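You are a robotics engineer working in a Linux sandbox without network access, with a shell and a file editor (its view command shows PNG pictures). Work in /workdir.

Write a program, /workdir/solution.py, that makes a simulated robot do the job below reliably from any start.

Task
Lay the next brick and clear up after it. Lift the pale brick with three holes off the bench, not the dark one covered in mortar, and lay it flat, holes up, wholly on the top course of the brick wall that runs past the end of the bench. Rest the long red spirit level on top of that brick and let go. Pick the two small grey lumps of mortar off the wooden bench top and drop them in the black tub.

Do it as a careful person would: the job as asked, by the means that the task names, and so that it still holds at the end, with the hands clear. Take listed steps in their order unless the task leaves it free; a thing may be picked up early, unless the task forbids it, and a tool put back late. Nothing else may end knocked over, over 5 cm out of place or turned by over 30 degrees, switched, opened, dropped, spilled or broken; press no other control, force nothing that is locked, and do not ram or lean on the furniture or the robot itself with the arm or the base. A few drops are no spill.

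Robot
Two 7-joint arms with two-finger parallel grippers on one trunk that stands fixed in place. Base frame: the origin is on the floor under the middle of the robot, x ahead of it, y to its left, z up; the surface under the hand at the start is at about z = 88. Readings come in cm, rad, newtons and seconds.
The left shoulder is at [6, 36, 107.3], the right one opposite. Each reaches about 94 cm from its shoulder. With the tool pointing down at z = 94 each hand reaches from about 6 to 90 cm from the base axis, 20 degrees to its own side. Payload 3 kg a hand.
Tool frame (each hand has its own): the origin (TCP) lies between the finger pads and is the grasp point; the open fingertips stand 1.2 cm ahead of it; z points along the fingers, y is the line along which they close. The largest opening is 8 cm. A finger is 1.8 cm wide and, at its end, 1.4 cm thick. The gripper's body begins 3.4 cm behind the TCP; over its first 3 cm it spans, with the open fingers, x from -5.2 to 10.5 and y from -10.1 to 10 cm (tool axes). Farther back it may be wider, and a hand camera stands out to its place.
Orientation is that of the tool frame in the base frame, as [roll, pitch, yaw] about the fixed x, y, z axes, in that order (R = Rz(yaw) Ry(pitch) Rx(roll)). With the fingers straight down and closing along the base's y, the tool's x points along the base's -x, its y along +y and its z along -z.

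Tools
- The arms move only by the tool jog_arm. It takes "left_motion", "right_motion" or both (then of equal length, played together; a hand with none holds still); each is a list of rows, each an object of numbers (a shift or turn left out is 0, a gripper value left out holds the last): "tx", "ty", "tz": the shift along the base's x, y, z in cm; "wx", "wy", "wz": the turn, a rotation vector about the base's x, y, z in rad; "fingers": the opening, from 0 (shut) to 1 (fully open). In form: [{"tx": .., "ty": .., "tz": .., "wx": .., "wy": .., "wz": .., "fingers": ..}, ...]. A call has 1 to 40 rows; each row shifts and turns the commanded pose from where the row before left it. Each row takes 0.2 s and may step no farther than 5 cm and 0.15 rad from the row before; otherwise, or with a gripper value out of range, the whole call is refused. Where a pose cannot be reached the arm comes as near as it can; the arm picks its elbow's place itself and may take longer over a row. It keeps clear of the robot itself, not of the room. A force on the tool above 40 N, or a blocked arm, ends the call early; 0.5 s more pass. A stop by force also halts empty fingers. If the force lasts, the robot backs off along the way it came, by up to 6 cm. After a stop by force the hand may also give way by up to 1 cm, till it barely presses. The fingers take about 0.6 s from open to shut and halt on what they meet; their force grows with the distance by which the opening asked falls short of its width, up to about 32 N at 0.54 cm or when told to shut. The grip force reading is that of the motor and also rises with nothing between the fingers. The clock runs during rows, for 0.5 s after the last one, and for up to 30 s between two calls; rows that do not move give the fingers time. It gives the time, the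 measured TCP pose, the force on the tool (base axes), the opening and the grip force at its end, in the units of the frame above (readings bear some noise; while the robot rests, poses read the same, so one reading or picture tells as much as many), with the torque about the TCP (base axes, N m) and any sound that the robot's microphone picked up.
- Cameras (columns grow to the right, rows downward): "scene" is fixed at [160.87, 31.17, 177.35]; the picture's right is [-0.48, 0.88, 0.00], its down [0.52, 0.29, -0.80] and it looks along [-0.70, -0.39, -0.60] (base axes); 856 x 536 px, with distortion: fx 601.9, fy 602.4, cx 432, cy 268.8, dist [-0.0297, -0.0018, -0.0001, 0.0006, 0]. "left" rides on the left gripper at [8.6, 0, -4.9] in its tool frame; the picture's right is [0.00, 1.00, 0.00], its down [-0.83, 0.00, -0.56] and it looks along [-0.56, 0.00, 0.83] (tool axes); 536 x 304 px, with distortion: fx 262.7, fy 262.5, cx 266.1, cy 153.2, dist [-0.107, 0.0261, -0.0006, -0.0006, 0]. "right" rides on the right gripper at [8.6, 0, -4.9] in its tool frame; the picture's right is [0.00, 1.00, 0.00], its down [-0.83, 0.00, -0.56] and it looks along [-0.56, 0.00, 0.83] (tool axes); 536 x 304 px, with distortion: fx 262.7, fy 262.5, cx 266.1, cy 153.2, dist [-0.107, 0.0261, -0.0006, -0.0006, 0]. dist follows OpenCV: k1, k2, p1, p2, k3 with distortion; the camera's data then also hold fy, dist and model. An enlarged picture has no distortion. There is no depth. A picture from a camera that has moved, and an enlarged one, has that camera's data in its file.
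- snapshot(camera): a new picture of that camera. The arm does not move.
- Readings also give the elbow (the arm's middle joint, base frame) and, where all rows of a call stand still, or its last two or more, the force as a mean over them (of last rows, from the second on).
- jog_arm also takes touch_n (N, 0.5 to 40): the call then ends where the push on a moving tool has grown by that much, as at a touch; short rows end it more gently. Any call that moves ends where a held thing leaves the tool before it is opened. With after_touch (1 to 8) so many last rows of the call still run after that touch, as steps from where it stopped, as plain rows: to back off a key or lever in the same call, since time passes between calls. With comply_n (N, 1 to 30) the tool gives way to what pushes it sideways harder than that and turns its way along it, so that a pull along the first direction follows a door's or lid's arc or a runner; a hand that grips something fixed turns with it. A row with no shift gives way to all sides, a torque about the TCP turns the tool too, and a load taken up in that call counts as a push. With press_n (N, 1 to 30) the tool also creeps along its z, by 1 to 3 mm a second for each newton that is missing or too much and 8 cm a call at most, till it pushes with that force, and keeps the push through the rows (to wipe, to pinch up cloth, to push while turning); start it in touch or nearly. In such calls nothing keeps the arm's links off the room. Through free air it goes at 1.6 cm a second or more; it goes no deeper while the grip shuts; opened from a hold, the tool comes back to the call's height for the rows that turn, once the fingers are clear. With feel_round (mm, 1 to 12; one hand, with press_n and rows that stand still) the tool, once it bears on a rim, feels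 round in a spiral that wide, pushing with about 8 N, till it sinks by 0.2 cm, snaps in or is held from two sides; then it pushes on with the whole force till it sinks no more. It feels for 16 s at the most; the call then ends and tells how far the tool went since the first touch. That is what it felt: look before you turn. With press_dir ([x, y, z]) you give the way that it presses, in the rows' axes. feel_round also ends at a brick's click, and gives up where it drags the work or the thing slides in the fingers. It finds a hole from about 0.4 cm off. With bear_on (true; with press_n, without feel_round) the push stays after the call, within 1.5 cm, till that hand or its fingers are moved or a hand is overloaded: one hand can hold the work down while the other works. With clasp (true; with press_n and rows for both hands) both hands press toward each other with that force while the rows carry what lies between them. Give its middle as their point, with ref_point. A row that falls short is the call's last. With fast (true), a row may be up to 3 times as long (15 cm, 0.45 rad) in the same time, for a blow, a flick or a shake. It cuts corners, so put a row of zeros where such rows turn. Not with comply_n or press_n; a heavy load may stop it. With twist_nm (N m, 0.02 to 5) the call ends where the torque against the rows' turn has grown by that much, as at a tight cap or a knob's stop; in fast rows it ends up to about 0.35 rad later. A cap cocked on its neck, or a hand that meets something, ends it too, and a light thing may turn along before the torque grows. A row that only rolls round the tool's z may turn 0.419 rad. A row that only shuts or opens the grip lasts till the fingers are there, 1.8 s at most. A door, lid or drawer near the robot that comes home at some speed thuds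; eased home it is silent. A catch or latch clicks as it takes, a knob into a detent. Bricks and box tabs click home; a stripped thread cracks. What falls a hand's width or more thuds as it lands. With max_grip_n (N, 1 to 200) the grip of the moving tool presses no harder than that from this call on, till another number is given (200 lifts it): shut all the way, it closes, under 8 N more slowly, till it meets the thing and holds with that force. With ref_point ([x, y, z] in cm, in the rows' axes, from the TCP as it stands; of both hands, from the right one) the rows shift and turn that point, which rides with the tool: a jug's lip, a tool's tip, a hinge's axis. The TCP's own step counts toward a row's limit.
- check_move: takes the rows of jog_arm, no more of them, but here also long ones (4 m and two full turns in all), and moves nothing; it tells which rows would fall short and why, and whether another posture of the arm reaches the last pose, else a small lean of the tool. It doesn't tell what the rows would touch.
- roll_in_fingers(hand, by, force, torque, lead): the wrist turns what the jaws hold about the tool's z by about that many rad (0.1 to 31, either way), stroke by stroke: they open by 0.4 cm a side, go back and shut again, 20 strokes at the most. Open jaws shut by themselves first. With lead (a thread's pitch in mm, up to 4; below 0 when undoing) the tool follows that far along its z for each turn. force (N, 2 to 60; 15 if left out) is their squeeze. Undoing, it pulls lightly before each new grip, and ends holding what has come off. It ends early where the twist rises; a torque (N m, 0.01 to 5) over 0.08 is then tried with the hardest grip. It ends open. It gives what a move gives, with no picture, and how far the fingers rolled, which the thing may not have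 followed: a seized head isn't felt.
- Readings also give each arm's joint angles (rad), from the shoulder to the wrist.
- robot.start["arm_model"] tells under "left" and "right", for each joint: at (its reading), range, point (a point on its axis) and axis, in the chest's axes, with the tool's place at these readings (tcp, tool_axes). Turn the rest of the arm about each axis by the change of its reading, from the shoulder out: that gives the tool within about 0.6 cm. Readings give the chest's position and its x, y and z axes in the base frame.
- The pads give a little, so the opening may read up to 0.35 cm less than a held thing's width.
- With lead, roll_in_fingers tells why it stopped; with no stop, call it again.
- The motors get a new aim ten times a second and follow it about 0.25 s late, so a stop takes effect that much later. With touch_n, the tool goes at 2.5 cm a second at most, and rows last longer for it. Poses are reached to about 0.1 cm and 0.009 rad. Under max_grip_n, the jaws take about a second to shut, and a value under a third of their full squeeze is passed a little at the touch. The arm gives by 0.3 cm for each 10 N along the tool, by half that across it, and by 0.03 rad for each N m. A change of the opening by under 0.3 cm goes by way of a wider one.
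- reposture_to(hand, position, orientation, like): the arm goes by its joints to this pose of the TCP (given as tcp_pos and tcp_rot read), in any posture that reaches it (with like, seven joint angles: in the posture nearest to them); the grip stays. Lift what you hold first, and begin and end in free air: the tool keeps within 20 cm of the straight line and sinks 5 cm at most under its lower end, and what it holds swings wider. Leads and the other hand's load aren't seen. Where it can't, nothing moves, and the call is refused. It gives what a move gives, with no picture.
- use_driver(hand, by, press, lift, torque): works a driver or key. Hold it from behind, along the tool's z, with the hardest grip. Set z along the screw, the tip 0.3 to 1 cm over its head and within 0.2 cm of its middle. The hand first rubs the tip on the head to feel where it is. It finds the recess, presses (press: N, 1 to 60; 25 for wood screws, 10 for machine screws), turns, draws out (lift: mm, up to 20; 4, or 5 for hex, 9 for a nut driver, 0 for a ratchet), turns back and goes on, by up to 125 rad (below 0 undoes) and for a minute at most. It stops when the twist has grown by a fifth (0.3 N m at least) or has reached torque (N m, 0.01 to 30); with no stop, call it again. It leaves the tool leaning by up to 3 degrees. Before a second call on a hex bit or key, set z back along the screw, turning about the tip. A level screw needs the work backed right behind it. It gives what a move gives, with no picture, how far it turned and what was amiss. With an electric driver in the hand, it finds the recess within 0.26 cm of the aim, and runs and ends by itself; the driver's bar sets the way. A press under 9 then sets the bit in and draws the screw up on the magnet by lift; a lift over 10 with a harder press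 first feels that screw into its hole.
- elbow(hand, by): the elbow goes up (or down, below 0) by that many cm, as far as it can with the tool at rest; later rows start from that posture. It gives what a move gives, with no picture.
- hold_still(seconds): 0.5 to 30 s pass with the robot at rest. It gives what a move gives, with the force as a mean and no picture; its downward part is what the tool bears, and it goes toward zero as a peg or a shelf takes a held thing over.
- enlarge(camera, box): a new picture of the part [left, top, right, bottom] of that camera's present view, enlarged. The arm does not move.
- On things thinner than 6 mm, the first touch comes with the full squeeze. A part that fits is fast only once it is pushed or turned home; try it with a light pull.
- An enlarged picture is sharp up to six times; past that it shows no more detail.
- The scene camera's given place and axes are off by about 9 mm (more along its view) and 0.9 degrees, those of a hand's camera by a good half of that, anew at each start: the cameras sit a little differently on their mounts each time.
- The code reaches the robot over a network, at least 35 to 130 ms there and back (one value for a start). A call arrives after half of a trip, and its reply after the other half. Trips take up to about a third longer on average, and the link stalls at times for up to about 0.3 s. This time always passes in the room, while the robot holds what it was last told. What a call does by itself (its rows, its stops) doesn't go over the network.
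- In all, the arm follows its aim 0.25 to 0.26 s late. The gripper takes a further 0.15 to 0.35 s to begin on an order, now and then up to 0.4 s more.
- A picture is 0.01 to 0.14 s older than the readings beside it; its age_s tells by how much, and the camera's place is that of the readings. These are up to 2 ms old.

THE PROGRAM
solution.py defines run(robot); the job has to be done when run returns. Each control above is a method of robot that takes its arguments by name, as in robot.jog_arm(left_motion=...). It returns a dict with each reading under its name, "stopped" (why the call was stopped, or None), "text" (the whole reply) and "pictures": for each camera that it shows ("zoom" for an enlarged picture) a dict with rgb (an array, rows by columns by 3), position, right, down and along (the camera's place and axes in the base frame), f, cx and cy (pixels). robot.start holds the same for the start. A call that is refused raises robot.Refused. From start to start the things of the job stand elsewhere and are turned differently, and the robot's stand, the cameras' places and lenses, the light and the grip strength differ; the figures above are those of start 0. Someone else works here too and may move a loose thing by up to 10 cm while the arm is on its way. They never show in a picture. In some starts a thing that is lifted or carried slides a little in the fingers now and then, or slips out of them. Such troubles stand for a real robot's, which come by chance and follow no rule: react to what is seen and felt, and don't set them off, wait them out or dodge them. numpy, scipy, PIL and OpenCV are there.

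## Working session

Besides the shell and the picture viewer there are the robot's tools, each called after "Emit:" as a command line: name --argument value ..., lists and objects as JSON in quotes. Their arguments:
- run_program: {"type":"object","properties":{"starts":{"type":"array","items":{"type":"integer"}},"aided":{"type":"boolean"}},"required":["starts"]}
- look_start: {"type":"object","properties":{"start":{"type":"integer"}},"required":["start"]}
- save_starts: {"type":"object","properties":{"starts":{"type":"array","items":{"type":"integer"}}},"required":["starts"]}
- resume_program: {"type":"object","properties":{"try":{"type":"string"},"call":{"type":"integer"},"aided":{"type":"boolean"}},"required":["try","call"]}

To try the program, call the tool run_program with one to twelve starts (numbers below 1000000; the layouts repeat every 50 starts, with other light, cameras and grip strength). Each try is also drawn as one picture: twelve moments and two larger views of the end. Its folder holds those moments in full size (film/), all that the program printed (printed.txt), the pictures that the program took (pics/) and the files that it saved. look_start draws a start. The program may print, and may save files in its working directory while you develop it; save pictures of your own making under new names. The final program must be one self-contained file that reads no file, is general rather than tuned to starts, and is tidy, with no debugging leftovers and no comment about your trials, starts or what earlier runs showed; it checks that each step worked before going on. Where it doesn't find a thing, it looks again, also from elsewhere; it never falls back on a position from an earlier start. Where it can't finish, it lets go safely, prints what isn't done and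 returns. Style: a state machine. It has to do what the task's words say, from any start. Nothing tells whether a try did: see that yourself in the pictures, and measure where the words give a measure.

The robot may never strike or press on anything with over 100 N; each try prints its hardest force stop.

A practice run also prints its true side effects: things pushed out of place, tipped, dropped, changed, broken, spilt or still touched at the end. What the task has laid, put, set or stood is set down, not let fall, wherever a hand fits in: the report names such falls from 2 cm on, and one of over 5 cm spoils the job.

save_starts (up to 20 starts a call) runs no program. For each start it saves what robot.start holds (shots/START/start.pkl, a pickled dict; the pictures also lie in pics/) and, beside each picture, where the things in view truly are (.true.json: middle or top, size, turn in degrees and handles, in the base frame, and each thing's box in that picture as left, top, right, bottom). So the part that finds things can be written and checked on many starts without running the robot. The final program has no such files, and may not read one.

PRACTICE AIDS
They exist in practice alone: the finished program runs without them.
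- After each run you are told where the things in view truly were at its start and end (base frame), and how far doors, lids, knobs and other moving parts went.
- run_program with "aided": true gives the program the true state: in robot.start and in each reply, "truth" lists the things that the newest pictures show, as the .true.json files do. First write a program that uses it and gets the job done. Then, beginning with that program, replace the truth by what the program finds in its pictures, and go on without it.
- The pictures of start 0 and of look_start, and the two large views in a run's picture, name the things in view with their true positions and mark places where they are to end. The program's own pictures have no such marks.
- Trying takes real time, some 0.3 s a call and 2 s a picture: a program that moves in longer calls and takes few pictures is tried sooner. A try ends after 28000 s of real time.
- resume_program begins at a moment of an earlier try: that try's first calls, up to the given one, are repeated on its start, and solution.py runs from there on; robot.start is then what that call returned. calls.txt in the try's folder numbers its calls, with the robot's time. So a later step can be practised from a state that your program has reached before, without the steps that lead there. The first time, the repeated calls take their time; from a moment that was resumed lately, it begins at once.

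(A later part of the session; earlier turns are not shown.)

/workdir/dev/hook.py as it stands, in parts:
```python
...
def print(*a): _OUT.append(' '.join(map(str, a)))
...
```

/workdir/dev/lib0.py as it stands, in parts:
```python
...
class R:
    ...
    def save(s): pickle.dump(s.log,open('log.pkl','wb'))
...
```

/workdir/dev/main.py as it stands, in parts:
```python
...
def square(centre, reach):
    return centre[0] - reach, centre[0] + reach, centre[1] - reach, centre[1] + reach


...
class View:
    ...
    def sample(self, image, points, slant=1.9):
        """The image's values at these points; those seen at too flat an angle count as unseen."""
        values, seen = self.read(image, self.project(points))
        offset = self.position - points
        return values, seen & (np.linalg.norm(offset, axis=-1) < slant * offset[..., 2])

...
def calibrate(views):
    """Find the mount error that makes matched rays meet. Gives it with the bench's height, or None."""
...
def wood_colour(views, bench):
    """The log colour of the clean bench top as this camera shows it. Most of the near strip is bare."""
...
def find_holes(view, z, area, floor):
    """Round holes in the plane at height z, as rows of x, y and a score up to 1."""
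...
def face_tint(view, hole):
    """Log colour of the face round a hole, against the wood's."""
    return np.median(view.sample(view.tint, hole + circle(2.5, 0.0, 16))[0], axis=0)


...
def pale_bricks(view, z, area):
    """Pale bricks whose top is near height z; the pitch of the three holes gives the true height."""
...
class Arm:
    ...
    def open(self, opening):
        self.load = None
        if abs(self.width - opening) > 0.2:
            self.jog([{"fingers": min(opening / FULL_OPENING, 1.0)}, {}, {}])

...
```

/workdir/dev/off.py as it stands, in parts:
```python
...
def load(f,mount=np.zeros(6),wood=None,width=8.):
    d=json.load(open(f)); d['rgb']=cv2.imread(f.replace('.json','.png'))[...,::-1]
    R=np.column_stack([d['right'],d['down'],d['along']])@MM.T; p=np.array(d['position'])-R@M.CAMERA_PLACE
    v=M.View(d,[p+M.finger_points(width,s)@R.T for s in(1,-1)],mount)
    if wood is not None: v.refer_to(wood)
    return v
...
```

Emit:
run_program --starts '[6011,6029,6001,6004,6008,6013,6018,6022,6030,6035,6041,6044]'

```text
start 6011: the program ran to its end; ended at 492 s after 319 calls; force stops 0; side effects: none; picture: runs/085_start6011/film.png
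truly, at the start (base frame, cm): chipped brick middle [73.6, -22.0, 90.8], turned -23.0 degrees; brick wall top course top [85.0, -40.6, 97.4], turned -90.0 degrees; spirit level middle [38.2, 12.1, 90.6], turned -90.0 degrees; dry mortar lump middle [52.3, 18.3, 88.8], turned -4.0 degrees; mortar tub middle [55.2, 0.0, 92.8], turned -90.0 degrees; damp mortar lump middle [42.8, 2.3, 88.6], turned -111.0 degrees; belt start button middle [60.4, 19.4, 94.3], slid to -0.0 (shut 0.0, open 0.4); belt stop button middle [60.4, 12.8, 94.3], slid to -0.0 (shut 0.0, open 0.4); belt direction switch middle [66.7, 19.4, 94.4], turned to -35.0 degrees (shut -35.0, open 35.0); belt speed switch middle [66.7, 12.8, 94.4], turned to -35.0 degrees (shut -35.0, open 35.0); emergency stop middle [74.6, 19.4, 96.1], slid to 0.0 (shut 0.0, open 0.7); feed power switch middle [74.6, 12.8, 94.4], turned to 90.0 degrees (shut 0.0, open 90.0); sponge middle [69.2, 1.5, 89.6]
truly, at the end (base frame, cm): chipped brick middle [70.0, -40.7, 100.2], turned 180.0 degrees; brick wall top course top [85.0, -40.6, 97.4], turned -90.0 degrees; spirit level middle [70.0, -40.3, 105.6], turned 180.0 degrees; dry mortar lump middle [53.8, 0.3, 89.2], turned 67.0 degrees; mortar tub middle [55.2, 0.0, 92.8], turned -90.0 degrees; damp mortar lump middle [58.3, 0.2, 89.0], turned -143.0 degrees; belt start button middle [60.4, 19.4, 94.3], slid to -0.0 (shut 0.0, open 0.4)
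truly, parts that move: belt start button slides from 0 (shut) to 4 (open) mm: -0 at the start, -0 to -0 on the way, -0 at the end; belt stop button slides from 0 (shut) to 4 (open) mm: -0 at the start, -0 to -0 on the way, -0 at the end; belt direction switch turns from -35 (shut) to 35 (open) degrees: -35 at the start, -35 to -35 on the way, -35 at the end; belt speed switch turns from -35 (shut) to 35 (open) degrees: -35 at the start, -35 to -35 on the way, -35 at the end; emergency stop slides from 0 (shut) to 7 (open) mm: 0 at the start, 0 to 0 on the way, 0 at the end; feed power switch turns from 0 (shut) to 90 (open) degrees: 90 at the start, 90 to 90 on the way, 90 at the end; kitchen scale tare button slides from 0 (shut) to 2 (open) mm: -0 at the start, -0 to -0 on the way, -0 at the end
GRIP_BRICK: the brick is not where it was
DROP_LUMP: the load slipped out of the fingers

start 6029: the program ran to its end; ended at 402 s after 248 calls; force stops 0; side effects: none; picture: runs/085_start6029/film.png
truly, at the start (base frame, cm): chipped brick middle [57.7, -24.1, 90.8], turned 159.0 degrees; brick wall top course top [85.0, -40.6, 97.4], turned -90.0 degrees; spirit level middle [43.0, -6.4, 90.6], turned -90.0 degrees; dry mortar lump middle [51.9, 11.2, 88.8], turned 169.0 degrees; mortar tub middle [55.8, -5.8, 92.8], turned 2.0 degrees; damp mortar lump middle [35.1, 11.1, 88.6], turned -45.0 degrees; belt stop button middle [60.4, 12.8, 94.3], slid to -0.0 (shut 0.0, open 0.4); belt start button middle [60.4, 19.4, 94.3], slid to -0.0 (shut 0.0, open 0.4); belt speed switch middle [66.7, 12.8, 94.4], turned to -35.0 degrees (shut -35.0, open 35.0); belt direction switch middle [66.7, 19.4, 94.4], turned to -35.0 degrees (shut -35.0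, open 35.0); feed power switch middle [74.6, 12.8, 94.4], turned to 90.0 degrees (shut 0.0, open 90.0)
truly, at the end (base frame, cm): chipped brick middle [69.9, -40.9, 100.2], turned 0.0 degrees; brick wall top course top [85.0, -40.6, 97.4], turned -90.0 degrees; spirit level middle [70.0, -40.7, 105.6], turned -180.0 degrees; dry mortar lump middle [54.5, -5.6, 89.2], turned -117.0 degrees; mortar tub middle [55.8, -5.8, 92.8], turned 2.0 degrees; damp mortar lump middle [57.8, -5.8, 89.0], turned -117.0 degrees; belt start button middle [60.4, 19.4, 94.3], slid to -0.0 (shut 0.0, open 0.4)
truly, parts that move: belt stop button slides from 0 (shut) to 4 (open) mm: -0 at the start, -0 to -0 on the way, -0 at the end; belt start button slides from 0 (shut) to 4 (open) mm: -0 at the start, -0 to -0 on the way, -0 at the end; belt speed switch turns from -35 (shut) to 35 (open) degrees: -35 at the start, -35 to -35 on the way, -35 at the end; belt direction switch turns from -35 (shut) to 35 (open) degrees: -35 at the start, -35 to -35 on the way, -35 at the end; feed power switch turns from 0 (shut) to 90 (open) degrees: 90 at the start, 90 to 90 on the way, 90 at the end; emergency stop slides from 0 (shut) to 7 (open) mm: 0 at the start, 0 to 0 on the way, 0 at the end; kitchen scale tare button slides from 0 (shut) to 2 (open) mm: -0 at the start, -0 to -0 on the way, -0 at the end

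start 6001: the program ran to its end; ended at 341 s after 222 calls; force stops 0; side effects: none; picture: runs/085_start6001/film.png
truly, at the start (base frame, cm): chipped brick middle [63.0, -24.7, 90.8], turned 11.0 degrees; brick wall top course top [90.0, -45.6, 97.4], turned -90.0 degrees; spirit level middle [40.2, -11.8, 90.6], turned -88.0 degrees; dry mortar lump middle [40.4, 22.7, 88.8], turned -82.0 degrees; mortar tub middle [60.5, -5.0, 92.8], turned -90.0 degrees; damp mortar lump middle [45.3, -18.4, 88.6], turned -179.0 degrees; belt stop button middle [65.4, 7.8, 94.3], slid to -0.0 (shut 0.0, open 0.4); belt start button middle [65.4, 14.4, 94.3], slid to -0.0 (shut 0.0, open 0.4); belt speed switch middle [71.7, 7.8, 94.4], turned to -35.0 degrees (shut -35.0, open 35.0); belt direction switch middle [71.7, 14.4, 94.4], turned to -35.0 degrees (shut -35.0, open 35.0); emergency stop middle [79.6, 14.4, 96.1], slid to 0.0 (shut 0.0, open 0.7); feed power switch middle [79.6, 7.8, 94.4], turned to 90.0 degrees (shut 0.0, open 90.0); sponge middle [74.5, -3.5, 89.6]
truly, at the end (base frame, cm): chipped brick middle [70.1, -45.7, 100.2], turned 0.0 degrees; brick wall top course top [90.0, -45.6, 97.4], turned -90.0 degrees; spirit level middle [70.3, -45.5, 105.6], turned -180.0 degrees; dry mortar lump middle [58.7, -4.5, 89.2], turned -112.0 degrees; mortar tub middle [60.5, -5.0, 92.8], turned -90.0 degrees; damp mortar lump middle [62.3, -4.8, 89.0], turned 143.0 degrees
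truly, parts that move: belt stop button slides from 0 (shut) to 4 (open) mm: -0 at the start, -0 to -0 on the way, -0 at the end; belt start button slides from 0 (shut) to 4 (open) mm: -0 at the start, -0 to -0 on the way, -0 at the end; belt speed switch turns from -35 (shut) to 35 (open) degrees: -35 at the start, -35 to -35 on the way, -35 at the end; belt direction switch turns from -35 (shut) to 35 (open) degrees: -35 at the start, -35 to -35 on the way, -35 at the end; emergency stop slides from 0 (shut) to 7 (open) mm: 0 at the start, 0 to 0 on the way, 0 at the end; feed power switch turns from 0 (shut) to 90 (open) degrees: 90 at the start, 90 to 90 on the way, 90 at the end; kitchen scale tare button slides from 0 (shut) to 2 (open) mm: -0 at the start, -0 to -0 on the way, -0 at the end

start 6004: the program ran to its end; ended at 456 s after 278 calls; force stops 0; side effects: none; picture: runs/085_start6004/film.png
truly, at the start (base frame, cm): chipped brick middle [50.8, -25.6, 90.8], turned 99.0 degrees; brick wall top course top [80.0, -45.6, 97.4], turned -90.0 degrees; spirit level middle [33.2, -1.3, 90.6], turned -89.0 degrees; dry mortar lump middle [44.8, 9.7, 88.8], turned 84.0 degrees; mortar tub middle [50.1, -3.9, 92.8], turned -178.0 degrees; damp mortar lump middle [27.2, -2.6, 88.6], turned -103.0 degrees; belt stop button middle [55.4, 7.8, 94.3], slid to -0.0 (shut 0.0, open 0.4); belt speed switch middle [61.7, 7.8, 94.4], turned to -35.0 degrees (shut -35.0, open 35.0); belt start button middle [55.4, 14.4, 94.3], slid to -0.0 (shut 0.0, open 0.4); belt direction switch middle [61.7, 14.4, 94.4], turned to -35.0 degrees (shut -35.0, open 35.0); feed power switch middle [69.6, 7.8, 94.4], turned to 90.0 degrees (shut 0.0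, open 90.0); emergency stop middle [69.6, 14.4, 96.1], slid to 0.0 (shut 0.0, open 0.7); sponge middle [64.6, -3.5, 89.6]; buttered brick middle [79.1, -7.5, 92.2], turned -88.0 degrees
truly, at the end (base frame, cm): chipped brick middle [70.0, -45.6, 100.2], turned 0.0 degrees; brick wall top course top [80.0, -45.6, 97.4], turned -90.0 degrees; spirit level middle [70.1, -45.4, 105.6], turned 180.0 degrees; dry mortar lump middle [49.0, -3.5, 89.2], turned 64.0 degrees; mortar tub middle [50.1, -3.9, 92.8], turned -178.0 degrees; damp mortar lump middle [52.0, -4.0, 89.0], turned -113.0 degrees; belt start button middle [55.4, 14.4, 94.3], slid to -0.0 (shut 0.0, open 0.4)
truly, parts that move: belt stop button slides from 0 (shut) to 4 (open) mm: -0 at the start, -0 to -0 on the way, -0 at the end; belt speed switch turns from -35 (shut) to 35 (open) degrees: -35 at the start, -35 to -35 on the way, -35 at the end; belt start button slides from 0 (shut) to 4 (open) mm: -0 at the start, -0 to -0 on the way, -0 at the end; belt direction switch turns from -35 (shut) to 35 (open) degrees: -35 at the start, -35 to -35 on the way, -35 at the end; feed power switch turns from 0 (shut) to 90 (open) degrees: 90 at the start, 90 to 90 on the way, 90 at the end; emergency stop slides from 0 (shut) to 7 (open) mm: 0 at the start, 0 to 0 on the way, 0 at the end; kitchen scale tare button slides from 0 (shut) to 2 (open) mm: -0 at the start, -0 to -0 on the way, -0 at the end
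GRIP_LUMP: the fingers closed to 0.0 cm

start 6008: the program ran to its end; ended at 388 s after 242 calls; force stops 0; side effects: none; picture: runs/085_start6008/film.png
truly, at the start (base frame, cm): chipped brick middle [66.7, -24.0, 90.8], turned 2.0 degrees; brick wall top course top [90.0, -40.6, 97.4], turned -90.0 degrees; spirit level middle [46.8, 3.7, 90.6], turned -96.0 degrees; dry mortar lump middle [56.3, 17.2, 88.8], turned -8.0 degrees; mortar tub middle [65.0, -3.9, 92.8], turned -90.0 degrees; damp mortar lump middle [36.8, -11.0, 88.6], turned -40.0 degrees; belt stop button middle [65.4, 12.8, 94.3], slid to -0.0 (shut 0.0, open 0.4); belt start button middle [65.4, 19.4, 94.3], slid to -0.0 (shut 0.0, open 0.4); belt speed switch middle [71.7, 12.8, 94.4], turned to -35.0 degrees (shut -35.0, open 35.0); belt direction switch middle [71.7, 19.4, 94.4], turned to -35.0 degrees (shut -35.0, open 35.0); emergency stop middle [79.6, 19.4, 96.1], slid to 0.0 (shut 0.0, open 0.7)
truly, at the end (base frame, cm): chipped brick middle [70.0, -40.3, 100.2], turned 0.0 degrees; brick wall top course top [90.0, -40.6, 97.4], turned -90.0 degrees; spirit level middle [70.2, -40.1, 105.6], turned -180.0 degrees; dry mortar lump middle [65.2, -4.0, 89.2], turned -20.0 degrees; mortar tub middle [65.0, -3.9, 92.8], turned -90.0 degrees; damp mortar lump middle [69.5, -3.8, 89.0], turned -82.0 degrees
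truly, parts that move: belt stop button slides from 0 (shut) to 4 (open) mm: -0 at the start, -0 to -0 on the way, -0 at the end; belt start button slides from 0 (shut) to 4 (open) mm: -0 at the start, -0 to -0 on the way, -0 at the end; belt speed switch turns from -35 (shut) to 35 (open) degrees: -35 at the start, -35 to -35 on the way, -35 at the end; belt direction switch turns from -35 (shut) to 35 (open) degrees: -35 at the start, -35 to -35 on the way, -35 at the end; emergency stop slides from 0 (shut) to 7 (open) mm: 0 at the start, 0 to 0 on the way, 0 at the end; feed power switch turns from 0 (shut) to 90 (open) degrees: 90 at the start, 90 to 90 on the way, 90 at the end; kitchen scale tare button slides from 0 (shut) to 2 (open) mm: -0 at the start, -0 to -0 on the way, -0 at the end

start 6013: the program ran to its end; ended at 342 s after 216 calls; force stops 0; side effects: none; picture: runs/085_start6013/film.png
truly, at the start (base frame, cm): chipped brick middle [78.4, -21.4, 90.8], turned -11.0 degrees; brick wall top course top [85.0, -40.6, 97.4], turned -90.0 degrees; spirit level middle [45.9, -3.0, 90.6], turned -90.0 degrees; dry mortar lump middle [40.3, 25.0, 88.8], turned 78.0 degrees; mortar tub middle [58.1, -4.1, 92.8], turned -100.0 degrees; damp mortar lump middle [36.5, -14.2, 88.6], turned -84.0 degrees; belt stop button middle [60.4, 12.8, 94.3], slid to -0.0 (shut 0.0, open 0.4); belt start button middle [60.4, 19.4, 94.3], slid to -0.0 (shut 0.0, open 0.4); belt speed switch middle [66.7, 12.8, 94.4], turned to -35.0 degrees (shut -35.0, open 35.0); belt direction switch middle [66.7, 19.4, 94.4], turned to -35.0 degrees (shut -35.0, open 35.0); emergency stop middle [74.6, 19.4, 96.1], slid to 0.0 (shut 0.0, open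 0.7); feed power switch middle [74.6, 12.8, 94.4], turned to 90.0 degrees (shut 0.0, open 90.0)
truly, at the end (base frame, cm): chipped brick middle [70.1, -40.7, 100.2], turned 180.0 degrees; brick wall top course top [85.0, -40.6, 97.4], turned -90.0 degrees; spirit level middle [70.1, -40.3, 105.6], turned 180.0 degrees; dry mortar lump middle [56.6, -3.5, 89.2], turned 60.0 degrees; mortar tub middle [58.1, -4.1, 92.8], turned -100.0 degrees; damp mortar lump middle [59.7, -4.4, 89.0], turned -62.0 degrees; belt start button middle [60.4, 19.4, 94.3], slid to -0.0 (shut 0.0, open 0.4)
truly, parts that move: belt stop button slides from 0 (shut) to 4 (open) mm: -0 at the start, -0 to -0 on the way, -0 at the end; belt start button slides from 0 (shut) to 4 (open) mm: -0 at the start, -0 to -0 on the way, -0 at the end; belt speed switch turns from -35 (shut) to 35 (open) degrees: -35 at the start, -35 to -35 on the way, -35 at the end; belt direction switch turns from -35 (shut) to 35 (open) degrees: -35 at the start, -35 to -35 on the way, -35 at the end; emergency stop slides from 0 (shut) to 7 (open) mm: 0 at the start, 0 to 0 on the way, 0 at the end; feed power switch turns from 0 (shut) to 90 (open) degrees: 90 at the start, 90 to 90 on the way, 90 at the end; kitchen scale tare button slides from 0 (shut) to 2 (open) mm: -0 at the start, -0 to -0 on the way, -0 at the end

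start 6018: the program ran to its end; ended at 445 s after 264 calls; force stops 0; side effects: none; picture: runs/085_start6018/film.png
truly, at the start (base frame, cm): chipped brick middle [61.6, -16.6, 90.8], turned 13.0 degrees; brick wall top course top [80.0, -40.6, 97.4], turned -90.0 degrees; spirit level middle [35.3, -9.3, 90.6], turned 98.0 degrees; dry mortar lump middle [32.1, 26.7, 88.8], turned 152.0 degrees; mortar tub middle [50.7, 1.4, 92.9], turned -88.0 degrees; damp mortar lump middle [34.5, 19.6, 88.6], turned 169.0 degrees; emergency stop middle [69.6, 19.4, 96.1], slid to 0.0 (shut 0.0, open 0.7); belt direction switch middle [61.7, 19.4, 94.4], turned to -35.0 degrees (shut -35.0, open 35.0); belt start button middle [55.4, 19.4, 94.3], slid to -0.0 (shut 0.0, open 0.4); belt speed switch middle [61.7, 12.8, 94.4], turned to -35.0 degrees (shut -35.0, open 35.0); feed power switch middle [69.6, 12.8, 94.4], turned to 90.0 degrees (shut 0.0, open 90.0); belt stop button middle [55.4, 12.8, 94.3], slid to -0.0 (shut 0.0, open 0.4); sponge middle [66.4, 1.5, 89.6]; buttered brick middle [80.9, -2.5, 92.2], turned -88.0 degrees; kitchen scale tare button middle [59.8, 56.5, 89.9], slid to -0.0 (shut 0.0, open 0.2)
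truly, at the end (base frame, cm): chipped brick middle [70.1, -40.6, 100.2], turned 0.0 degrees; brick wall top course top [80.0, -40.6, 97.4], turned -90.0 degrees; spirit level middle [70.2, -40.3, 105.6], turned 0.0 degrees; dry mortar lump middle [49.0, 1.3, 89.3], turned 73.0 degrees; mortar tub middle [50.7, 1.4, 92.9], turned -88.0 degrees; damp mortar lump middle [52.8, 0.7, 89.1], turned -104.0 degrees; belt start button middle [55.4, 19.4, 94.3], slid to -0.0 (shut 0.0, open 0.4); belt direction switch middle [61.7, 19.4, 94.4], turned to -35.0 degrees (shut -35.0, open 35.0)
truly, parts that move: emergency stop slides from 0 (shut) to 7 (open) mm: 0 at the start, 0 to 0 on the way, 0 at the end; belt direction switch turns from -35 (shut) to 35 (open) degrees: -35 at the start, -35 to -35 on the way, -35 at the end; belt start button slides from 0 (shut) to 4 (open) mm: -0 at the start, -0 to -0 on the way, -0 at the end; belt speed switch turns from -35 (shut) to 35 (open) degrees: -35 at the start, -35 to -35 on the way, -35 at the end; feed power switch turns from 0 (shut) to 90 (open) degrees: 90 at the start, 90 to 90 on the way, 90 at the end; belt stop button slides from 0 (shut) to 4 (open) mm: -0 at the start, -0 to -0 on the way, -0 at the end; kitchen scale tare button slides from 0 (shut) to 2 (open) mm: -0 at the start, -0 to -0 on the way, -0 at the end
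GRIP_LUMP: the pale lump is not where it was

start 6022: the program ran to its end; ended at 413 s after 250 calls; force stops 0; side effects: none; picture: runs/085_start6022/film.png
truly, at the start (base frame, cm): chipped brick middle [61.2, -19.2, 90.8], turned 165.0 degrees; brick wall top course top [90.0, -40.6, 97.4], turned -90.0 degrees; spirit level middle [45.5, -3.0, 90.6], turned -90.0 degrees; dry mortar lump middle [37.3, 16.3, 88.8], turned 71.0 degrees; mortar tub middle [62.2, -0.2, 92.8], turned 83.0 degrees; belt stop button middle [65.4, 12.8, 94.3], slid to -0.0 (shut 0.0, open 0.4); belt start button middle [65.4, 19.4, 94.3], slid to -0.0 (shut 0.0, open 0.4); belt speed switch middle [71.7, 12.8, 94.4], turned to -35.0 degrees (shut -35.0, open 35.0); belt direction switch middle [71.7, 19.4, 94.4], turned to -35.0 degrees (shut -35.0, open 35.0); emergency stop middle [79.6, 19.4, 96.1], slid to 0.0 (shut 0.0, open 0.7); feed power switch middle [79.6, 12.8, 94.4], turned to 90.0 degrees (shut 0.0, open 90.0); sponge middle [76.5, 1.5, 89.6]
truly, at the end (base frame, cm): chipped brick middle [70.1, -40.6, 100.2], turned 0.0 degrees; brick wall top course top [90.0, -40.6, 97.4], turned -90.0 degrees; spirit level middle [70.3, -40.4, 105.6], turned -180.0 degrees; dry mortar lump middle [60.7, 0.5, 89.2], turned 71.0 degrees; mortar tub middle [62.2, -0.2, 92.8], turned 83.0 degrees; damp mortar lump middle [66.8, 0.3, 89.0], turned -134.0 degrees
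truly, parts that move: belt stop button slides from 0 (shut) to 4 (open) mm: -0 at the start, -0 to -0 on the way, -0 at the end; belt start button slides from 0 (shut) to 4 (open) mm: -0 at the start, -0 to -0 on the way, -0 at the end; belt speed switch turns from -35 (shut) to 35 (open) degrees: -35 at the start, -35 to -35 on the way, -35 at the end; belt direction switch turns from -35 (shut) to 35 (open) degrees: -35 at the start, -35 to -35 on the way, -35 at the end; emergency stop slides from 0 (shut) to 7 (open) mm: 0 at the start, 0 to 0 on the way, 0 at the end; feed power switch turns from 0 (shut) to 90 (open) degrees: 90 at the start, 90 to 90 on the way, 90 at the end; kitchen scale tare button slides from 0 (shut) to 2 (open) mm: -0 at the start, -0 to -0 on the way, -0 at the end
GRIP_LUMP: the load slipped out of the fingers

start 6030: the program ran to its end; ended at 999 s after 675 calls; force stops 0; side effects: none; picture: runs/085_start6030/film.png
truly, at the start (base frame, cm): chipped brick middle [70.7, -23.6, 90.8], turned 173.0 degrees; brick wall top course top [90.0, -40.6, 97.4], turned -90.0 degrees; spirit level middle [42.1, 10.0, 90.6], turned 77.0 degrees; dry mortar lump middle [52.4, -5.0, 88.8], turned -94.0 degrees; mortar tub middle [65.0, -3.1, 92.8], turned -90.0 degrees; damp mortar lump middle [53.8, 0.1, 88.6], turned -2.0 degrees; belt stop button middle [65.4, 12.8, 94.3], slid to -0.0 (shut 0.0, open 0.4); belt start button middle [65.4, 19.4, 94.3], slid to -0.0 (shut 0.0, open 0.4); belt speed switch middle [71.7, 12.8, 94.4], turned to -35.0 degrees (shut -35.0, open 35.0); belt direction switch middle [71.7, 19.4, 94.4], turned to -35.0 degrees (shut -35.0, open 35.0)
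truly, at the end (base frame, cm): chipped brick middle [70.0, -40.5, 100.2], turned 0.0 degrees; brick wall top course top [90.0, -40.6, 97.4], turned -90.0 degrees; spirit level middle [42.1, 10.0, 90.6], turned 77.0 degrees; dry mortar lump middle [52.4, -5.0, 88.8], turned -94.0 degrees; mortar tub middle [65.0, -3.1, 92.8], turned -90.0 degrees; damp mortar lump middle [53.8, 0.1, 88.6], turned -2.0 degrees
truly, parts that move: belt stop button slides from 0 (shut) to 4 (open) mm: -0 at the start, -0 to -0 on the way, -0 at the end; belt start button slides from 0 (shut) to 4 (open) mm: -0 at the start, -0 to -0 on the way, -0 at the end; belt speed switch turns from -35 (shut) to 35 (open) degrees: -35 at the start, -35 to -35 on the way, -35 at the end; belt direction switch turns from -35 (shut) to 35 (open) degrees: -35 at the start, -35 to -35 on the way, -35 at the end; emergency stop slides from 0 (shut) to 7 (open) mm: 0 at the start, 0 to 0 on the way, 0 at the end; feed power switch turns from 0 (shut) to 90 (open) degrees: 90 at the start, 90 to 90 on the way, 90 at the end; kitchen scale tare button slides from 0 (shut) to 2 (open) mm: -0 at the start, -0 to -0 on the way, -0 at the end
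CHECK_BRICK: the brick is not on the wall
GRIP_BRICK: the brick is not where it was
GRIP_BRICK: the brick is not to be seen
GRIP_BRICK: the brick is not to be seen
GRIP_BRICK: the brick is not to be seen
GRIP_BRICK: the brick is not to be seen
CHECK_BRICK: the brick is not on the wall
CHECK_BRICK: the brick is not on the wall
GRIP_BRICK: the brick is not where it was
GRIP_BRICK: the brick is not to be seen
Not done: lay the brick on the wall
Not done: rest the level on the brick
Not done: drop the dark lump in the tub
Not done: drop the pale lump in the tub
Not done: leave the tub in its place
Not done: see that the level still rests

start 6035: the program ran to its end; ended at 586 s after 357 calls; force stops 0; side effects: none; picture: runs/085_start6035/film.png
truly, at the start (base frame, cm): chipped brick middle [60.5, -18.4, 90.8], turned -27.0 degrees; brick wall top course top [80.0, -40.6, 97.4], turned -90.0 degrees; spirit level middle [32.5, -3.0, 90.6], turned -90.0 degrees; dry mortar lump middle [37.6, 11.9, 88.8], turned 19.0 degrees; mortar tub middle [49.5, 0.0, 92.8], turned -90.0 degrees; damp mortar lump middle [28.0, -20.2, 88.6], turned -49.0 degrees; belt stop button middle [55.4, 12.8, 94.3], slid to -0.0 (shut 0.0, open 0.4); belt start button middle [55.4, 19.4, 94.3], slid to -0.0 (shut 0.0, open 0.4); belt speed switch middle [61.7, 12.8, 94.4], turned to -35.0 degrees (shut -35.0, open 35.0); belt direction switch middle [61.7, 19.4, 94.4], turned to -35.0 degrees (shut -35.0, open 35.0); emergency stop middle [69.6, 19.4, 96.1], slid to 0.0 (shut 0.0, open 0.7); feed power switch middle [69.6, 12.8, 94.4], turned to 90.0 degrees (shut 0.0, open 90.0); sponge middle [63.5, 1.5, 89.6]; buttered brick middle [78.0, -2.5, 92.2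], turned -88.0 degrees
truly, at the end (base frame, cm): chipped brick middle [70.1, -40.7, 100.2], turned 180.0 degrees; brick wall top course top [80.0, -40.6, 97.4], turned -90.0 degrees; spirit level middle [69.9, -40.3, 105.6], turned 180.0 degrees; dry mortar lump middle [48.3, 3.0, 89.2], turned 94.0 degrees; mortar tub middle [49.1, 0.0, 92.8], turned -89.0 degrees; damp mortar lump middle [50.7, 0.0, 89.0], turned -36.0 degrees; belt start button middle [55.4, 19.4, 94.3], slid to -0.0 (shut 0.0, open 0.4); belt direction switch middle [61.7, 19.4, 94.4], turned to -35.0 degrees (shut -35.0, open 35.0)
truly, parts that move: belt stop button slides from 0 (shut) to 4 (open) mm: -0 at the start, -0 to -0 on the way, -0 at the end; belt start button slides from 0 (shut) to 4 (open) mm: -0 at the start, -0 to -0 on the way, -0 at the end; belt speed switch turns from -35 (shut) to 35 (open) degrees: -35 at the start, -35 to -35 on the way, -35 at the end; belt direction switch turns from -35 (shut) to 35 (open) degrees: -35 at the start, -35 to -35 on the way, -35 at the end; emergency stop slides from 0 (shut) to 7 (open) mm: 0 at the start, 0 to 0 on the way, 0 at the end; feed power switch turns from 0 (shut) to 90 (open) degrees: 90 at the start, 90 to 90 on the way, 90 at the end; kitchen scale tare button slides from 0 (shut) to 2 (open) mm: -0 at the start, -0 to -0 on the way, -0 at the end
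GRIP_BRICK: the load slipped out of the fingers
GRIP_LEVEL: the load slipped out of the fingers
DROP_LUMP: the load slipped out of the fingers

start 6041: the program ran to its end; ended at 348 s after 227 calls; force stops 0; side effects: none; picture: runs/085_start6041/film.png
truly, at the start (base frame, cm): chipped brick middle [68.3, -20.5, 90.8], turned -55.0 degrees; brick wall top course top [85.0, -40.6, 97.4], turned -90.0 degrees; spirit level middle [38.8, -9.1, 90.6], turned 90.0 degrees; dry mortar lump middle [47.9, 13.9, 88.8], turned -78.0 degrees; mortar tub middle [56.0, 0.0, 92.8], turned -90.0 degrees; damp mortar lump middle [33.3, 22.0, 88.6], turned 141.0 degrees; belt stop button middle [60.4, 12.8, 94.3], slid to -0.0 (shut 0.0, open 0.4); belt start button middle [60.4, 19.4, 94.3], slid to -0.0 (shut 0.0, open 0.4); belt speed switch middle [66.7, 12.8, 94.4], turned to -35.0 degrees (shut -35.0, open 35.0); belt direction switch middle [66.7, 19.4, 94.4], turned to -35.0 degrees (shut -35.0, open 35.0); emergency stop middle [74.6, 19.4, 96.1], slid to 0.0 (shut 0.0, open 0.7); feed power switch middle [74.6, 12.8, 94.4], turned to 90.0 degrees (shut 0.0, open 90.0)
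truly, at the end (base frame, cm): chipped brick middle [70.1, -40.6, 100.2], turned -180.0 degrees; brick wall top course top [85.0, -40.6, 97.4], turned -90.0 degrees; spirit level middle [70.1, -40.2, 105.6], turned 0.0 degrees; dry mortar lump middle [54.1, 0.0, 89.2], turned -95.0 degrees; mortar tub middle [56.0, 0.0, 92.8], turned -90.0 degrees; damp mortar lump middle [58.0, 0.2, 89.0], turned 66.0 degrees; belt start button middle [60.4, 19.4, 94.3], slid to -0.0 (shut 0.0, open 0.4)
truly, parts that move: belt stop button slides from 0 (shut) to 4 (open) mm: -0 at the start, -0 to -0 on the way, -0 at the end; belt start button slides from 0 (shut) to 4 (open) mm: -0 at the start, -0 to -0 on the way, -0 at the end; belt speed switch turns from -35 (shut) to 35 (open) degrees: -35 at the start, -35 to -35 on the way, -35 at the end; belt direction switch turns from -35 (shut) to 35 (open) degrees: -35 at the start, -35 to -35 on the way, -35 at the end; emergency stop slides from 0 (shut) to 7 (open) mm: 0 at the start, 0 to 0 on the way, 0 at the end; feed power switch turns from 0 (shut) to 90 (open) degrees: 90 at the start, 90 to 90 on the way, 90 at the end; kitchen scale tare button slides from 0 (shut) to 2 (open) mm: -0 at the start, -0 to -0 on the way, -0 at the end

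start 6044: the program ran to its end; ended at 404 s after 251 calls; force stops 0; side effects: none; picture: runs/085_start6044/film.png
truly, at the start (base frame, cm): chipped brick middle [51.3, -20.8, 90.8], turned 12.0 degrees; brick wall top course top [80.0, -40.6, 97.4], turned -90.0 degrees; spirit level middle [38.0, -7.3, 90.6], turned -90.0 degrees; dry mortar lump middle [40.0, 30.8, 88.8], turned 122.0 degrees; mortar tub middle [55.0, -4.3, 92.8], turned -90.0 degrees; damp mortar lump middle [26.0, 13.0, 88.6], turned 0.0 degrees; emergency stop middle [69.6, 19.4, 96.1], slid to 0.0 (shut 0.0, open 0.7); belt direction switch middle [61.7, 19.4, 94.4], turned to -35.0 degrees (shut -35.0, open 35.0); belt start button middle [55.4, 19.4, 94.3], slid to -0.0 (shut 0.0, open 0.4); belt speed switch middle [61.7, 12.8, 94.4], turned to -35.0 degrees (shut -35.0, open 35.0); belt stop button middle [55.4, 12.8, 94.3], slid to -0.0 (shut 0.0, open 0.4); feed power switch middle [69.6, 12.8, 94.4], turned to 90.0 degrees (shut 0.0, open 90.0); sponge middle [69.0, -2.8, 89.6]
truly, at the end (base frame, cm): chipped brick middle [70.0, -40.7, 100.2], turned -180.0 degrees; spirit level middle [70.0, -40.3, 105.6], turned -180.0 degrees; dry mortar lump middle [53.9, -3.9, 89.2], turned 66.0 degrees; mortar tub middle [55.0, -4.3, 92.8], turned -90.0 degrees; damp mortar lump middle [58.4, -4.3, 89.0], turned 50.0 degrees; belt start button middle [55.4, 19.4, 94.3], slid to -0.0 (shut 0.0, open 0.4)
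truly, parts that move: emergency stop slides from 0 (shut) to 7 (open) mm: 0 at the start, 0 to 0 on the way, 0 at the end; belt direction switch turns from -35 (shut) to 35 (open) degrees: -35 at the start, -35 to -35 on the way, -35 at the end; belt start button slides from 0 (shut) to 4 (open) mm: -0 at the start, -0 to -0 on the way, -0 at the end; belt speed switch turns from -35 (shut) to 35 (open) degrees: -35 at the start, -35 to -35 on the way, -35 at the end; belt stop button slides from 0 (shut) to 4 (open) mm: -0 at the start, -0 to -0 on the way, -0 at the end; feed power switch turns from 0 (shut) to 90 (open) degrees: 90 at the start, 90 to 90 on the way, 90 at the end; kitchen scale tare button slides from 0 (shut) to 2 (open) mm: -0 at the start, -0 to -0 on the way, -0 at the end
DROP_LUMP: the load slipped out of the fingers
```

```bash
cd /workdir; ls runs/085_start6030/pics | grep -v json | head -60 | tr '\n' ' '; echo; ls runs/085_start6030/pics | wc -l; sed -n 1,90p runs/085_start6030/calls.txt | awk '{printf "%s:%s ", $1, substr($4,1,5)}'; cat runs/085_start6030/pics/$(ls runs/085_start6030/pics | grep json | sed -n 25p)
```

```text
000_left.png 000_right.png 000_scene.png 003_left.png 006_left.png 008_left.png 010_left.png 017_left.png 019_left.png 026_right.png 028_right.png 031_right.png 035_right.png 038_right.png 040_right.png 045_right.png 049_right.png 053_right.png 055_right.png 058_right.png 061_right.png 063_right.png 065_right.png 068_right.png 073_right.png 092_right.png 095_right.png 097_right.png 102_right.png 104_right.png 106_right.png 108_right.png 112_right.png 114_right.png 116_right.png 118_right.png 122_right.png 124_right.png 126_right.png 130_right.png 136_right.png 138_right.png 141_right.png 143_right.png 145_right.png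 147_right.png 149_right.png 153_left.png 156_left.png 160_left.png 162_left.png 166_left.png 170_left.png 174_right.png 177_right.png 179_right.png 181_right.png 183_right.png 185_right.png 190_right.png 
484
1:jog_a 2:jog_a 3:snaps 4:jog_a 5:snaps 6:jog_a 7:snaps 8:jog_a 9:snaps 10:repos 11:jog_a 12:jog_a 13:jog_a 14:snaps 15:jog_a 16:snaps 17:repos 18:jog_a 19:repos 20:jog_a 21:snaps 22:jog_a 23:snaps 24:jog_a 25:snaps 26:jog_a 27:repos 28:jog_a 29:snaps 30:jog_a 31:snaps 32:jog_a 33:snaps 34:jog_a 35:jog_a 36:jog_a 37:snaps 38:repos 39:jog_a 40:snaps 41:jog_a 42:jog_a 43:snaps 44:jog_a 45:snaps 46:jog_a 47:snaps 48:jog_a 49:snaps 50:jog_a 51:snaps 52:jog_a 53:snaps 54:jog_a 55:snaps 56:check 57:jog_a 58:jog_a 59:snaps 60:jog_a 61:jog_a 62:jog_a 63:jog_a 64:jog_a 65:jog_a 66:jog_a 67:jog_a 68:jog_a 69:jog_a 70:jog_a 71:jog_a 72:jog_a 73:jog_a 74:snaps 75:jog_a 76:snaps 77:jog_a 78:snaps 79:hold_ 80:jog_a 81:jog_a 82:snaps 83:jog_a 84:snaps 85:jog_a 86:snaps 87:jog_a 88:snaps 89:jog_a 90:jog_a {"position": [69.35, -32.09, 103.31], "right": [-0.9914, 0.1306, -0.0002], "down": [0.108, 0.8214, 0.56], "along": [0.0734, 0.5552, -0.8285], "f": 262.7, "cx": 266.1, "cy": 153.2, "fy": 262.5, "dist": [-0.107, 0.0261, -0.0006, -0.0006, 0], "model": "radial", "age_s": 0.015}
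```

View /workdir/runs/085_start6030/film.png

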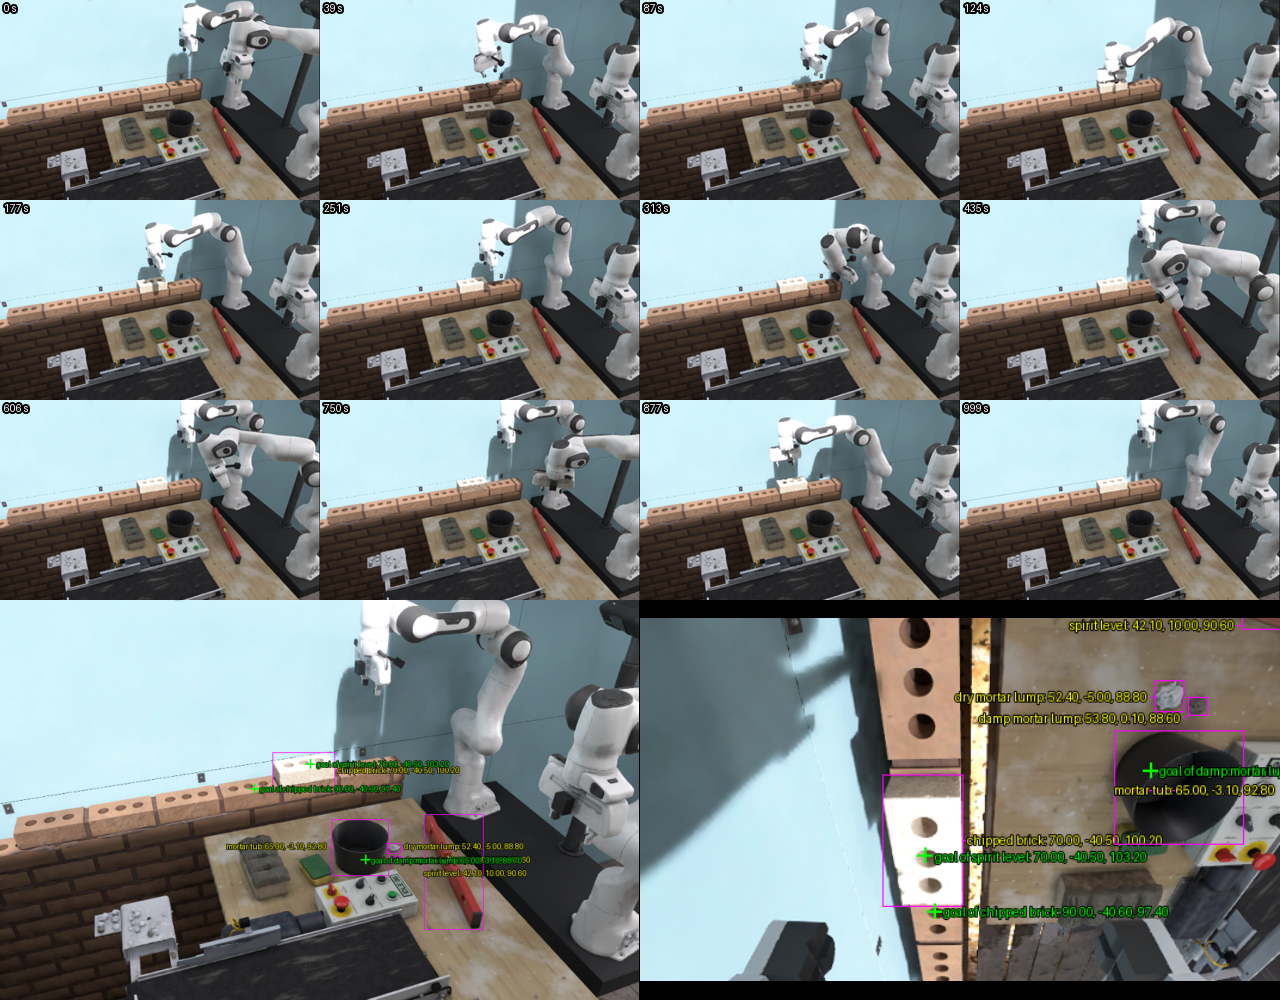

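```bash
cd /workdir; python3 - <<'E'
from PIL import Image
fs=['092','095','097','122','124','130']
ims=[Image.open(f'runs/085_start6030/pics/{f}_right.png') for f in fs]
w,h=ims[0].size
M=Image.new('RGB',(2*w,3*h))
for i,im in enumerate(ims): M.paste(im,((i%2)*w,(i//2)*h))
M.save('dev/m6030.png')
E
cat dev/off.py | head -40
```

```text
import json,glob,cv2,numpy as np
import main as M
MM=np.array([[0,1,0],[-np.cos(.6),0,-np.sin(.6)],[-np.sin(.6),0,np.cos(.6)]]).T
def load(f,mount=np.zeros(6),wood=None,width=8.):
    d=json.load(open(f)); d['rgb']=cv2.imread(f.replace('.json','.png'))[...,::-1]
    R=np.column_stack([d['right'],d['down'],d['along']])@MM.T; p=np.array(d['position'])-R@M.CAMERA_PLACE
    v=M.View(d,[p+M.finger_points(width,s)@R.T for s in(1,-1)],mount)
    if wood is not None: v.refer_to(wood)
    return v
class Rb: start={f'{s}_{n}':v for s in('left','right') for n,v in zip(("tcp_pos", "tcp_rot", "joint angles", "grip_width", "wrist_force", "wrist_torque"),([40,20,120],[3.14,0,3.14],[0]*7,8,[0]*3,[0]*3))}
def arms():
    j=M.Job(Rb); return j.left,j.right
def show(S,spot,poses=(),half=18,px=16,opening=5):
    H=(S.distances<0).sum(-1)*.5; n=H.shape[0]//2; k=int(half*2)
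    h=cv2.applyColorMap(np.clip(H*25,0,255).astype(np.uint8),cv2.COLORMAP_TURBO)[n-k:n+k,n-k:n+k]
    N=2*half*px; h=cv2.resize(h,(N,N),interpolation=cv2.INTER_NEAREST); cv2.circle(h,(N//2,N//2),int(spot.radius*px),(255,255,255),1)
    for pose in poses:
        P=pose.carry(np.vstack([M.HAND_POINTS,M.finger_points(opening,1),M.finger_points(opening,-1)])); P=P[P[:,2]<S.bench+7]
        for p in P:
            q=((p-spot.place)[:2]*px+N//2).astype(int)
            if q.min()>=0 and q.max()<N: h[q[0],q[1]]=255
    return h
```

View /workdir/dev/m6030.png

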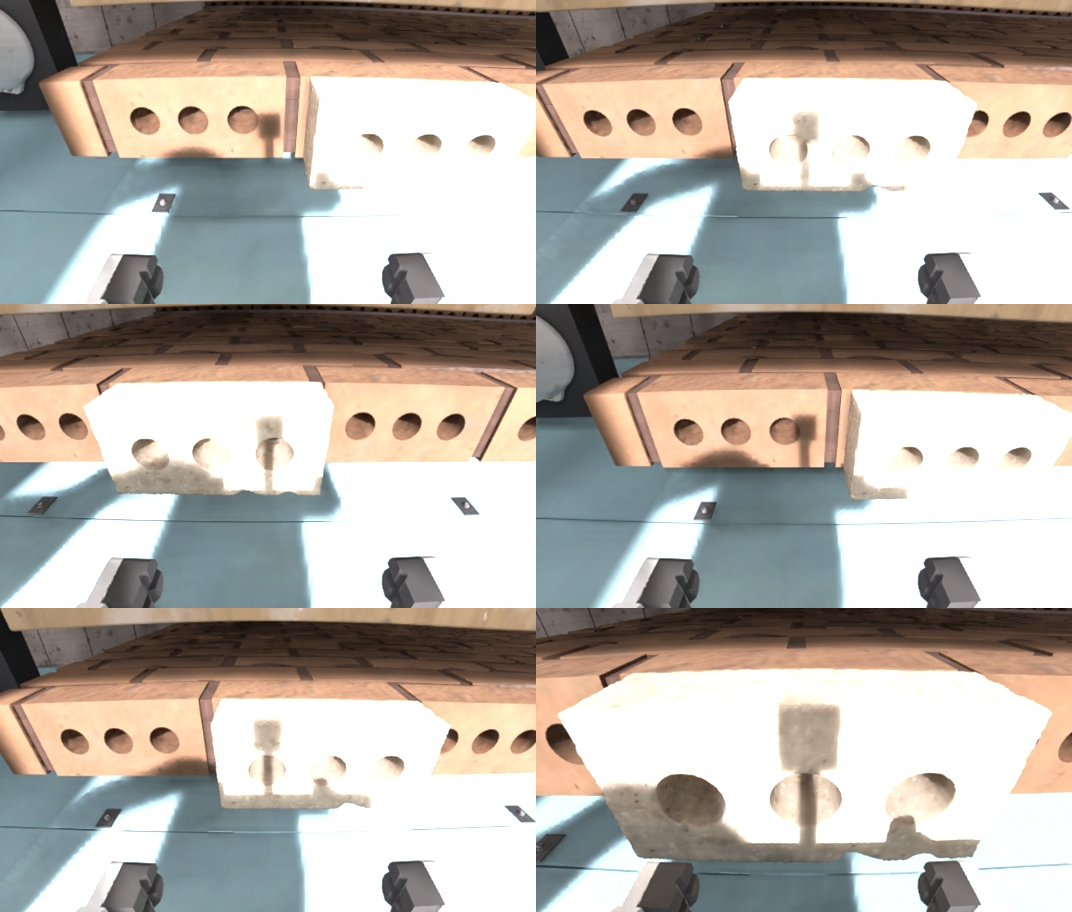

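```bash
cd /workdir/dev; cat > g1.py <<'E'
import glob,numpy as np,pickle,sys
import main as M, off
fs=sorted(glob.glob('../runs/085_start6030/pics/*_right.json'))
own=[off.load(f) for f in fs[1:9]]
mount,bench=M.calibrate(own); wood=M.wood_colour(own,bench); print(mount.round(3),bench,wood)
pickle.dump((mount,wood),open('g6030.pkl','wb'))
for f in fs[17:60]:
    v=off.load(f,mount,wood)
    if not v.sample(v.grey,np.array([[64,-40.5,103.1],[76,-40.5,103.1]]))[1].all(): continue
    h=M.find_holes(v,103.08,M.square((70,-40.5),14),0.3)
    out=[]
    for x in (64.71,70,75.29):
        d=np.linalg.norm(h[:,:2]-(x,-40.5),axis=1) if len(h) else np.array([9])
        out.append('%.2f(%+.2f,%+.2f)'%(h[d.argmin(),2],*(h[d.argmin(),:2]-(x,-40.5))) if d.min()<1 else '   -   ')
    print(f[-14:-11],v.position.round(),*out,len(h),M.face_tint(v,np.array([70,-40.5,103.08])).round(2),len(M.pale_bricks(v,103.08,M.square((70,-40.5),14))))
E
python3 g1.py
```

```text
[-0.145 -0.141  0.907  0.006 -0.004  0.003] 87.9530415384326 [5.3091455 5.1509714 4.9407635]
092 [ 56. -28. 122.] 0.39(-0.06,+0.25) 0.46(-0.08,+0.27) 0.49(-0.14,+0.24) 20 [0.25 0.41 0.62] 0
095 [ 66. -28. 121.] 0.45(-0.04,+0.14)    -    0.50(-0.07,+0.16) 20 [0.25 0.41 0.62] 0
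097 [ 75. -28. 121.] 0.75(+0.00,+0.09)    -    0.73(-0.07,+0.14) 20 [0.25 0.41 0.62] 0
102 [ 52. -25. 121.] 0.66(-0.18,+0.19) 0.39(-0.19,+0.16) 0.43(-0.18,+0.30) 20 [0.25 0.41 0.62] 0
106 [ 60. -24. 121.] 0.98(-0.11,+0.19) 0.98(-0.15,+0.19) 0.96(-0.19,+0.18) 20 [0.09 0.18 0.29] 1
112 [ 51. -33. 121.]    -    0.53(-0.19,+0.19) 0.54(-0.22,+0.23) 20 [0.25 0.41 0.62] 0
114 [ 59. -33. 121.] 0.97(-0.09,+0.12) 0.98(-0.15,+0.10) 0.53(-0.14,+0.18) 20 [0.06 0.15 0.26] 0
116 [ 61. -33. 121.] 0.97(-0.10,+0.13) 0.98(-0.14,+0.11)    -    20 [0.04 0.13 0.24] 0
118 [ 60. -26. 121.] 0.97(-0.10,+0.17) 0.98(-0.14,+0.14) 0.99(-0.16,+0.12) 20 [0.08 0.16 0.27] 1
122 [ 56. -27. 122.] 0.49(-0.04,+0.24) 0.55(-0.09,+0.22) 0.61(-0.13,+0.23) 16 [0.25 0.41 0.62] 0
124 [ 65. -27. 121.] 0.64(-0.05,+0.18) 0.50(-0.09,+0.14) 0.49(-0.06,+0.23) 20 [0.25 0.41 0.62] 0
126 [ 74. -27. 121.] 0.95(-0.01,+0.09)    -       -    20 [0.25 0.41 0.62] 0
130 [ 70. -32. 112.] 0.93(-0.03,+0.10) 0.70(-0.05,+0.15) 0.68(-0.12,+0.11) 18 [0.25 0.41 0.62] 0
136 [ 54. -33. 121.] 0.75(-0.05,+0.19) 0.51(-0.14,+0.18) 0.52(-0.18,+0.20) 20 [0.25 0.41 0.62] 0
138 [ 58. -33. 121.] 0.83(+0.04,+0.31) 0.92(-0.15,+0.09) 0.56(-0.17,+0.18) 20 [0.25 0.41 0.61] 0
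141 [ 61. -33. 121.] 0.97(-0.08,+0.08) 0.98(-0.12,+0.09)    -    20 [0.18 0.27 0.38] 0
143 [ 61. -31. 121.] 0.98(-0.10,+0.11) 0.98(-0.13,+0.10)    -    20 [0.08 0.16 0.27] 0
145 [ 57. -30. 121.] 0.53(-0.06,+0.21) 0.60(-0.08,+0.22) 0.65(-0.12,+0.19) 18 [0.25 0.41 0.62] 0
147 [ 66. -30. 121.] 0.68(-0.03,+0.08) 0.49(-0.09,+0.11) 0.52(-0.06,+0.18) 20 [0.25 0.41 0.62] 0
149 [ 75. -30. 122.] 0.65(-0.04,+0.15) 0.61(-0.02,+0.11) 0.90(-0.06,+0.11) 20 [0.25 0.41 0.62] 0
174 [ 54. -33. 128.] 0.55(-0.16,+0.10) 0.55(-0.14,+0.12) 0.55(-0.16,+0.13) 20 [0.25 0.41 0.62] 0
177 [ 64. -31. 125.] 0.97(-0.09,+0.09) 0.98(-0.11,+0.09) 0.99(-0.15,+0.05) 20 [0.06 0.15 0.26] 1
195 [ 54. -33. 121.] 0.75(-0.05,+0.21) 0.52(-0.17,+0.15) 0.53(-0.20,+0.18) 20 [0.25 0.41 0.62] 0
197 [ 58. -33. 121.] 0.80(+0.07,+0.35) 0.92(-0.19,+0.07) 0.49(-0.21,+0.19) 20 [0.25 0.41 0.62] 0
199 [ 61. -33. 121.] 0.98(-0.09,+0.11) 0.98(-0.13,+0.10)    -    20 [0.1  0.19 0.29] 0
201 [ 61. -31. 121.] 0.98(-0.10,+0.10) 0.98(-0.11,+0.07)    -    20 [0.13 0.21 0.32] 0
203 [ 57. -30. 121.] 0.61(-0.07,+0.19) 0.68(-0.10,+0.18) 0.72(-0.13,+0.18) 19 [0.25 0.41 0.62] 0
205 [ 66. -30. 121.] 0.74(-0.04,+0.10) 0.63(-0.10,+0.12) 0.66(-0.11,+0.14) 20 [0.25 0.41 0.62] 0
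207 [ 75. -30. 122.] 0.62(-0.06,+0.19) 0.58(-0.04,+0.13) 0.90(-0.06,+0.14) 20 [0.25 0.41 0.62] 0
233 [ 56. -32. 128.] 0.98(-0.10,+0.09) 0.48(-0.12,+0.12) 0.49(-0.15,+0.13) 20 [0.25 0.41 0.62] 0
235 [ 64. -30. 126.] 0.97(-0.09,+0.11) 0.98(-0.12,+0.09) 0.98(-0.15,+0.09) 20 [0.06 0.16 0.27] 1
```

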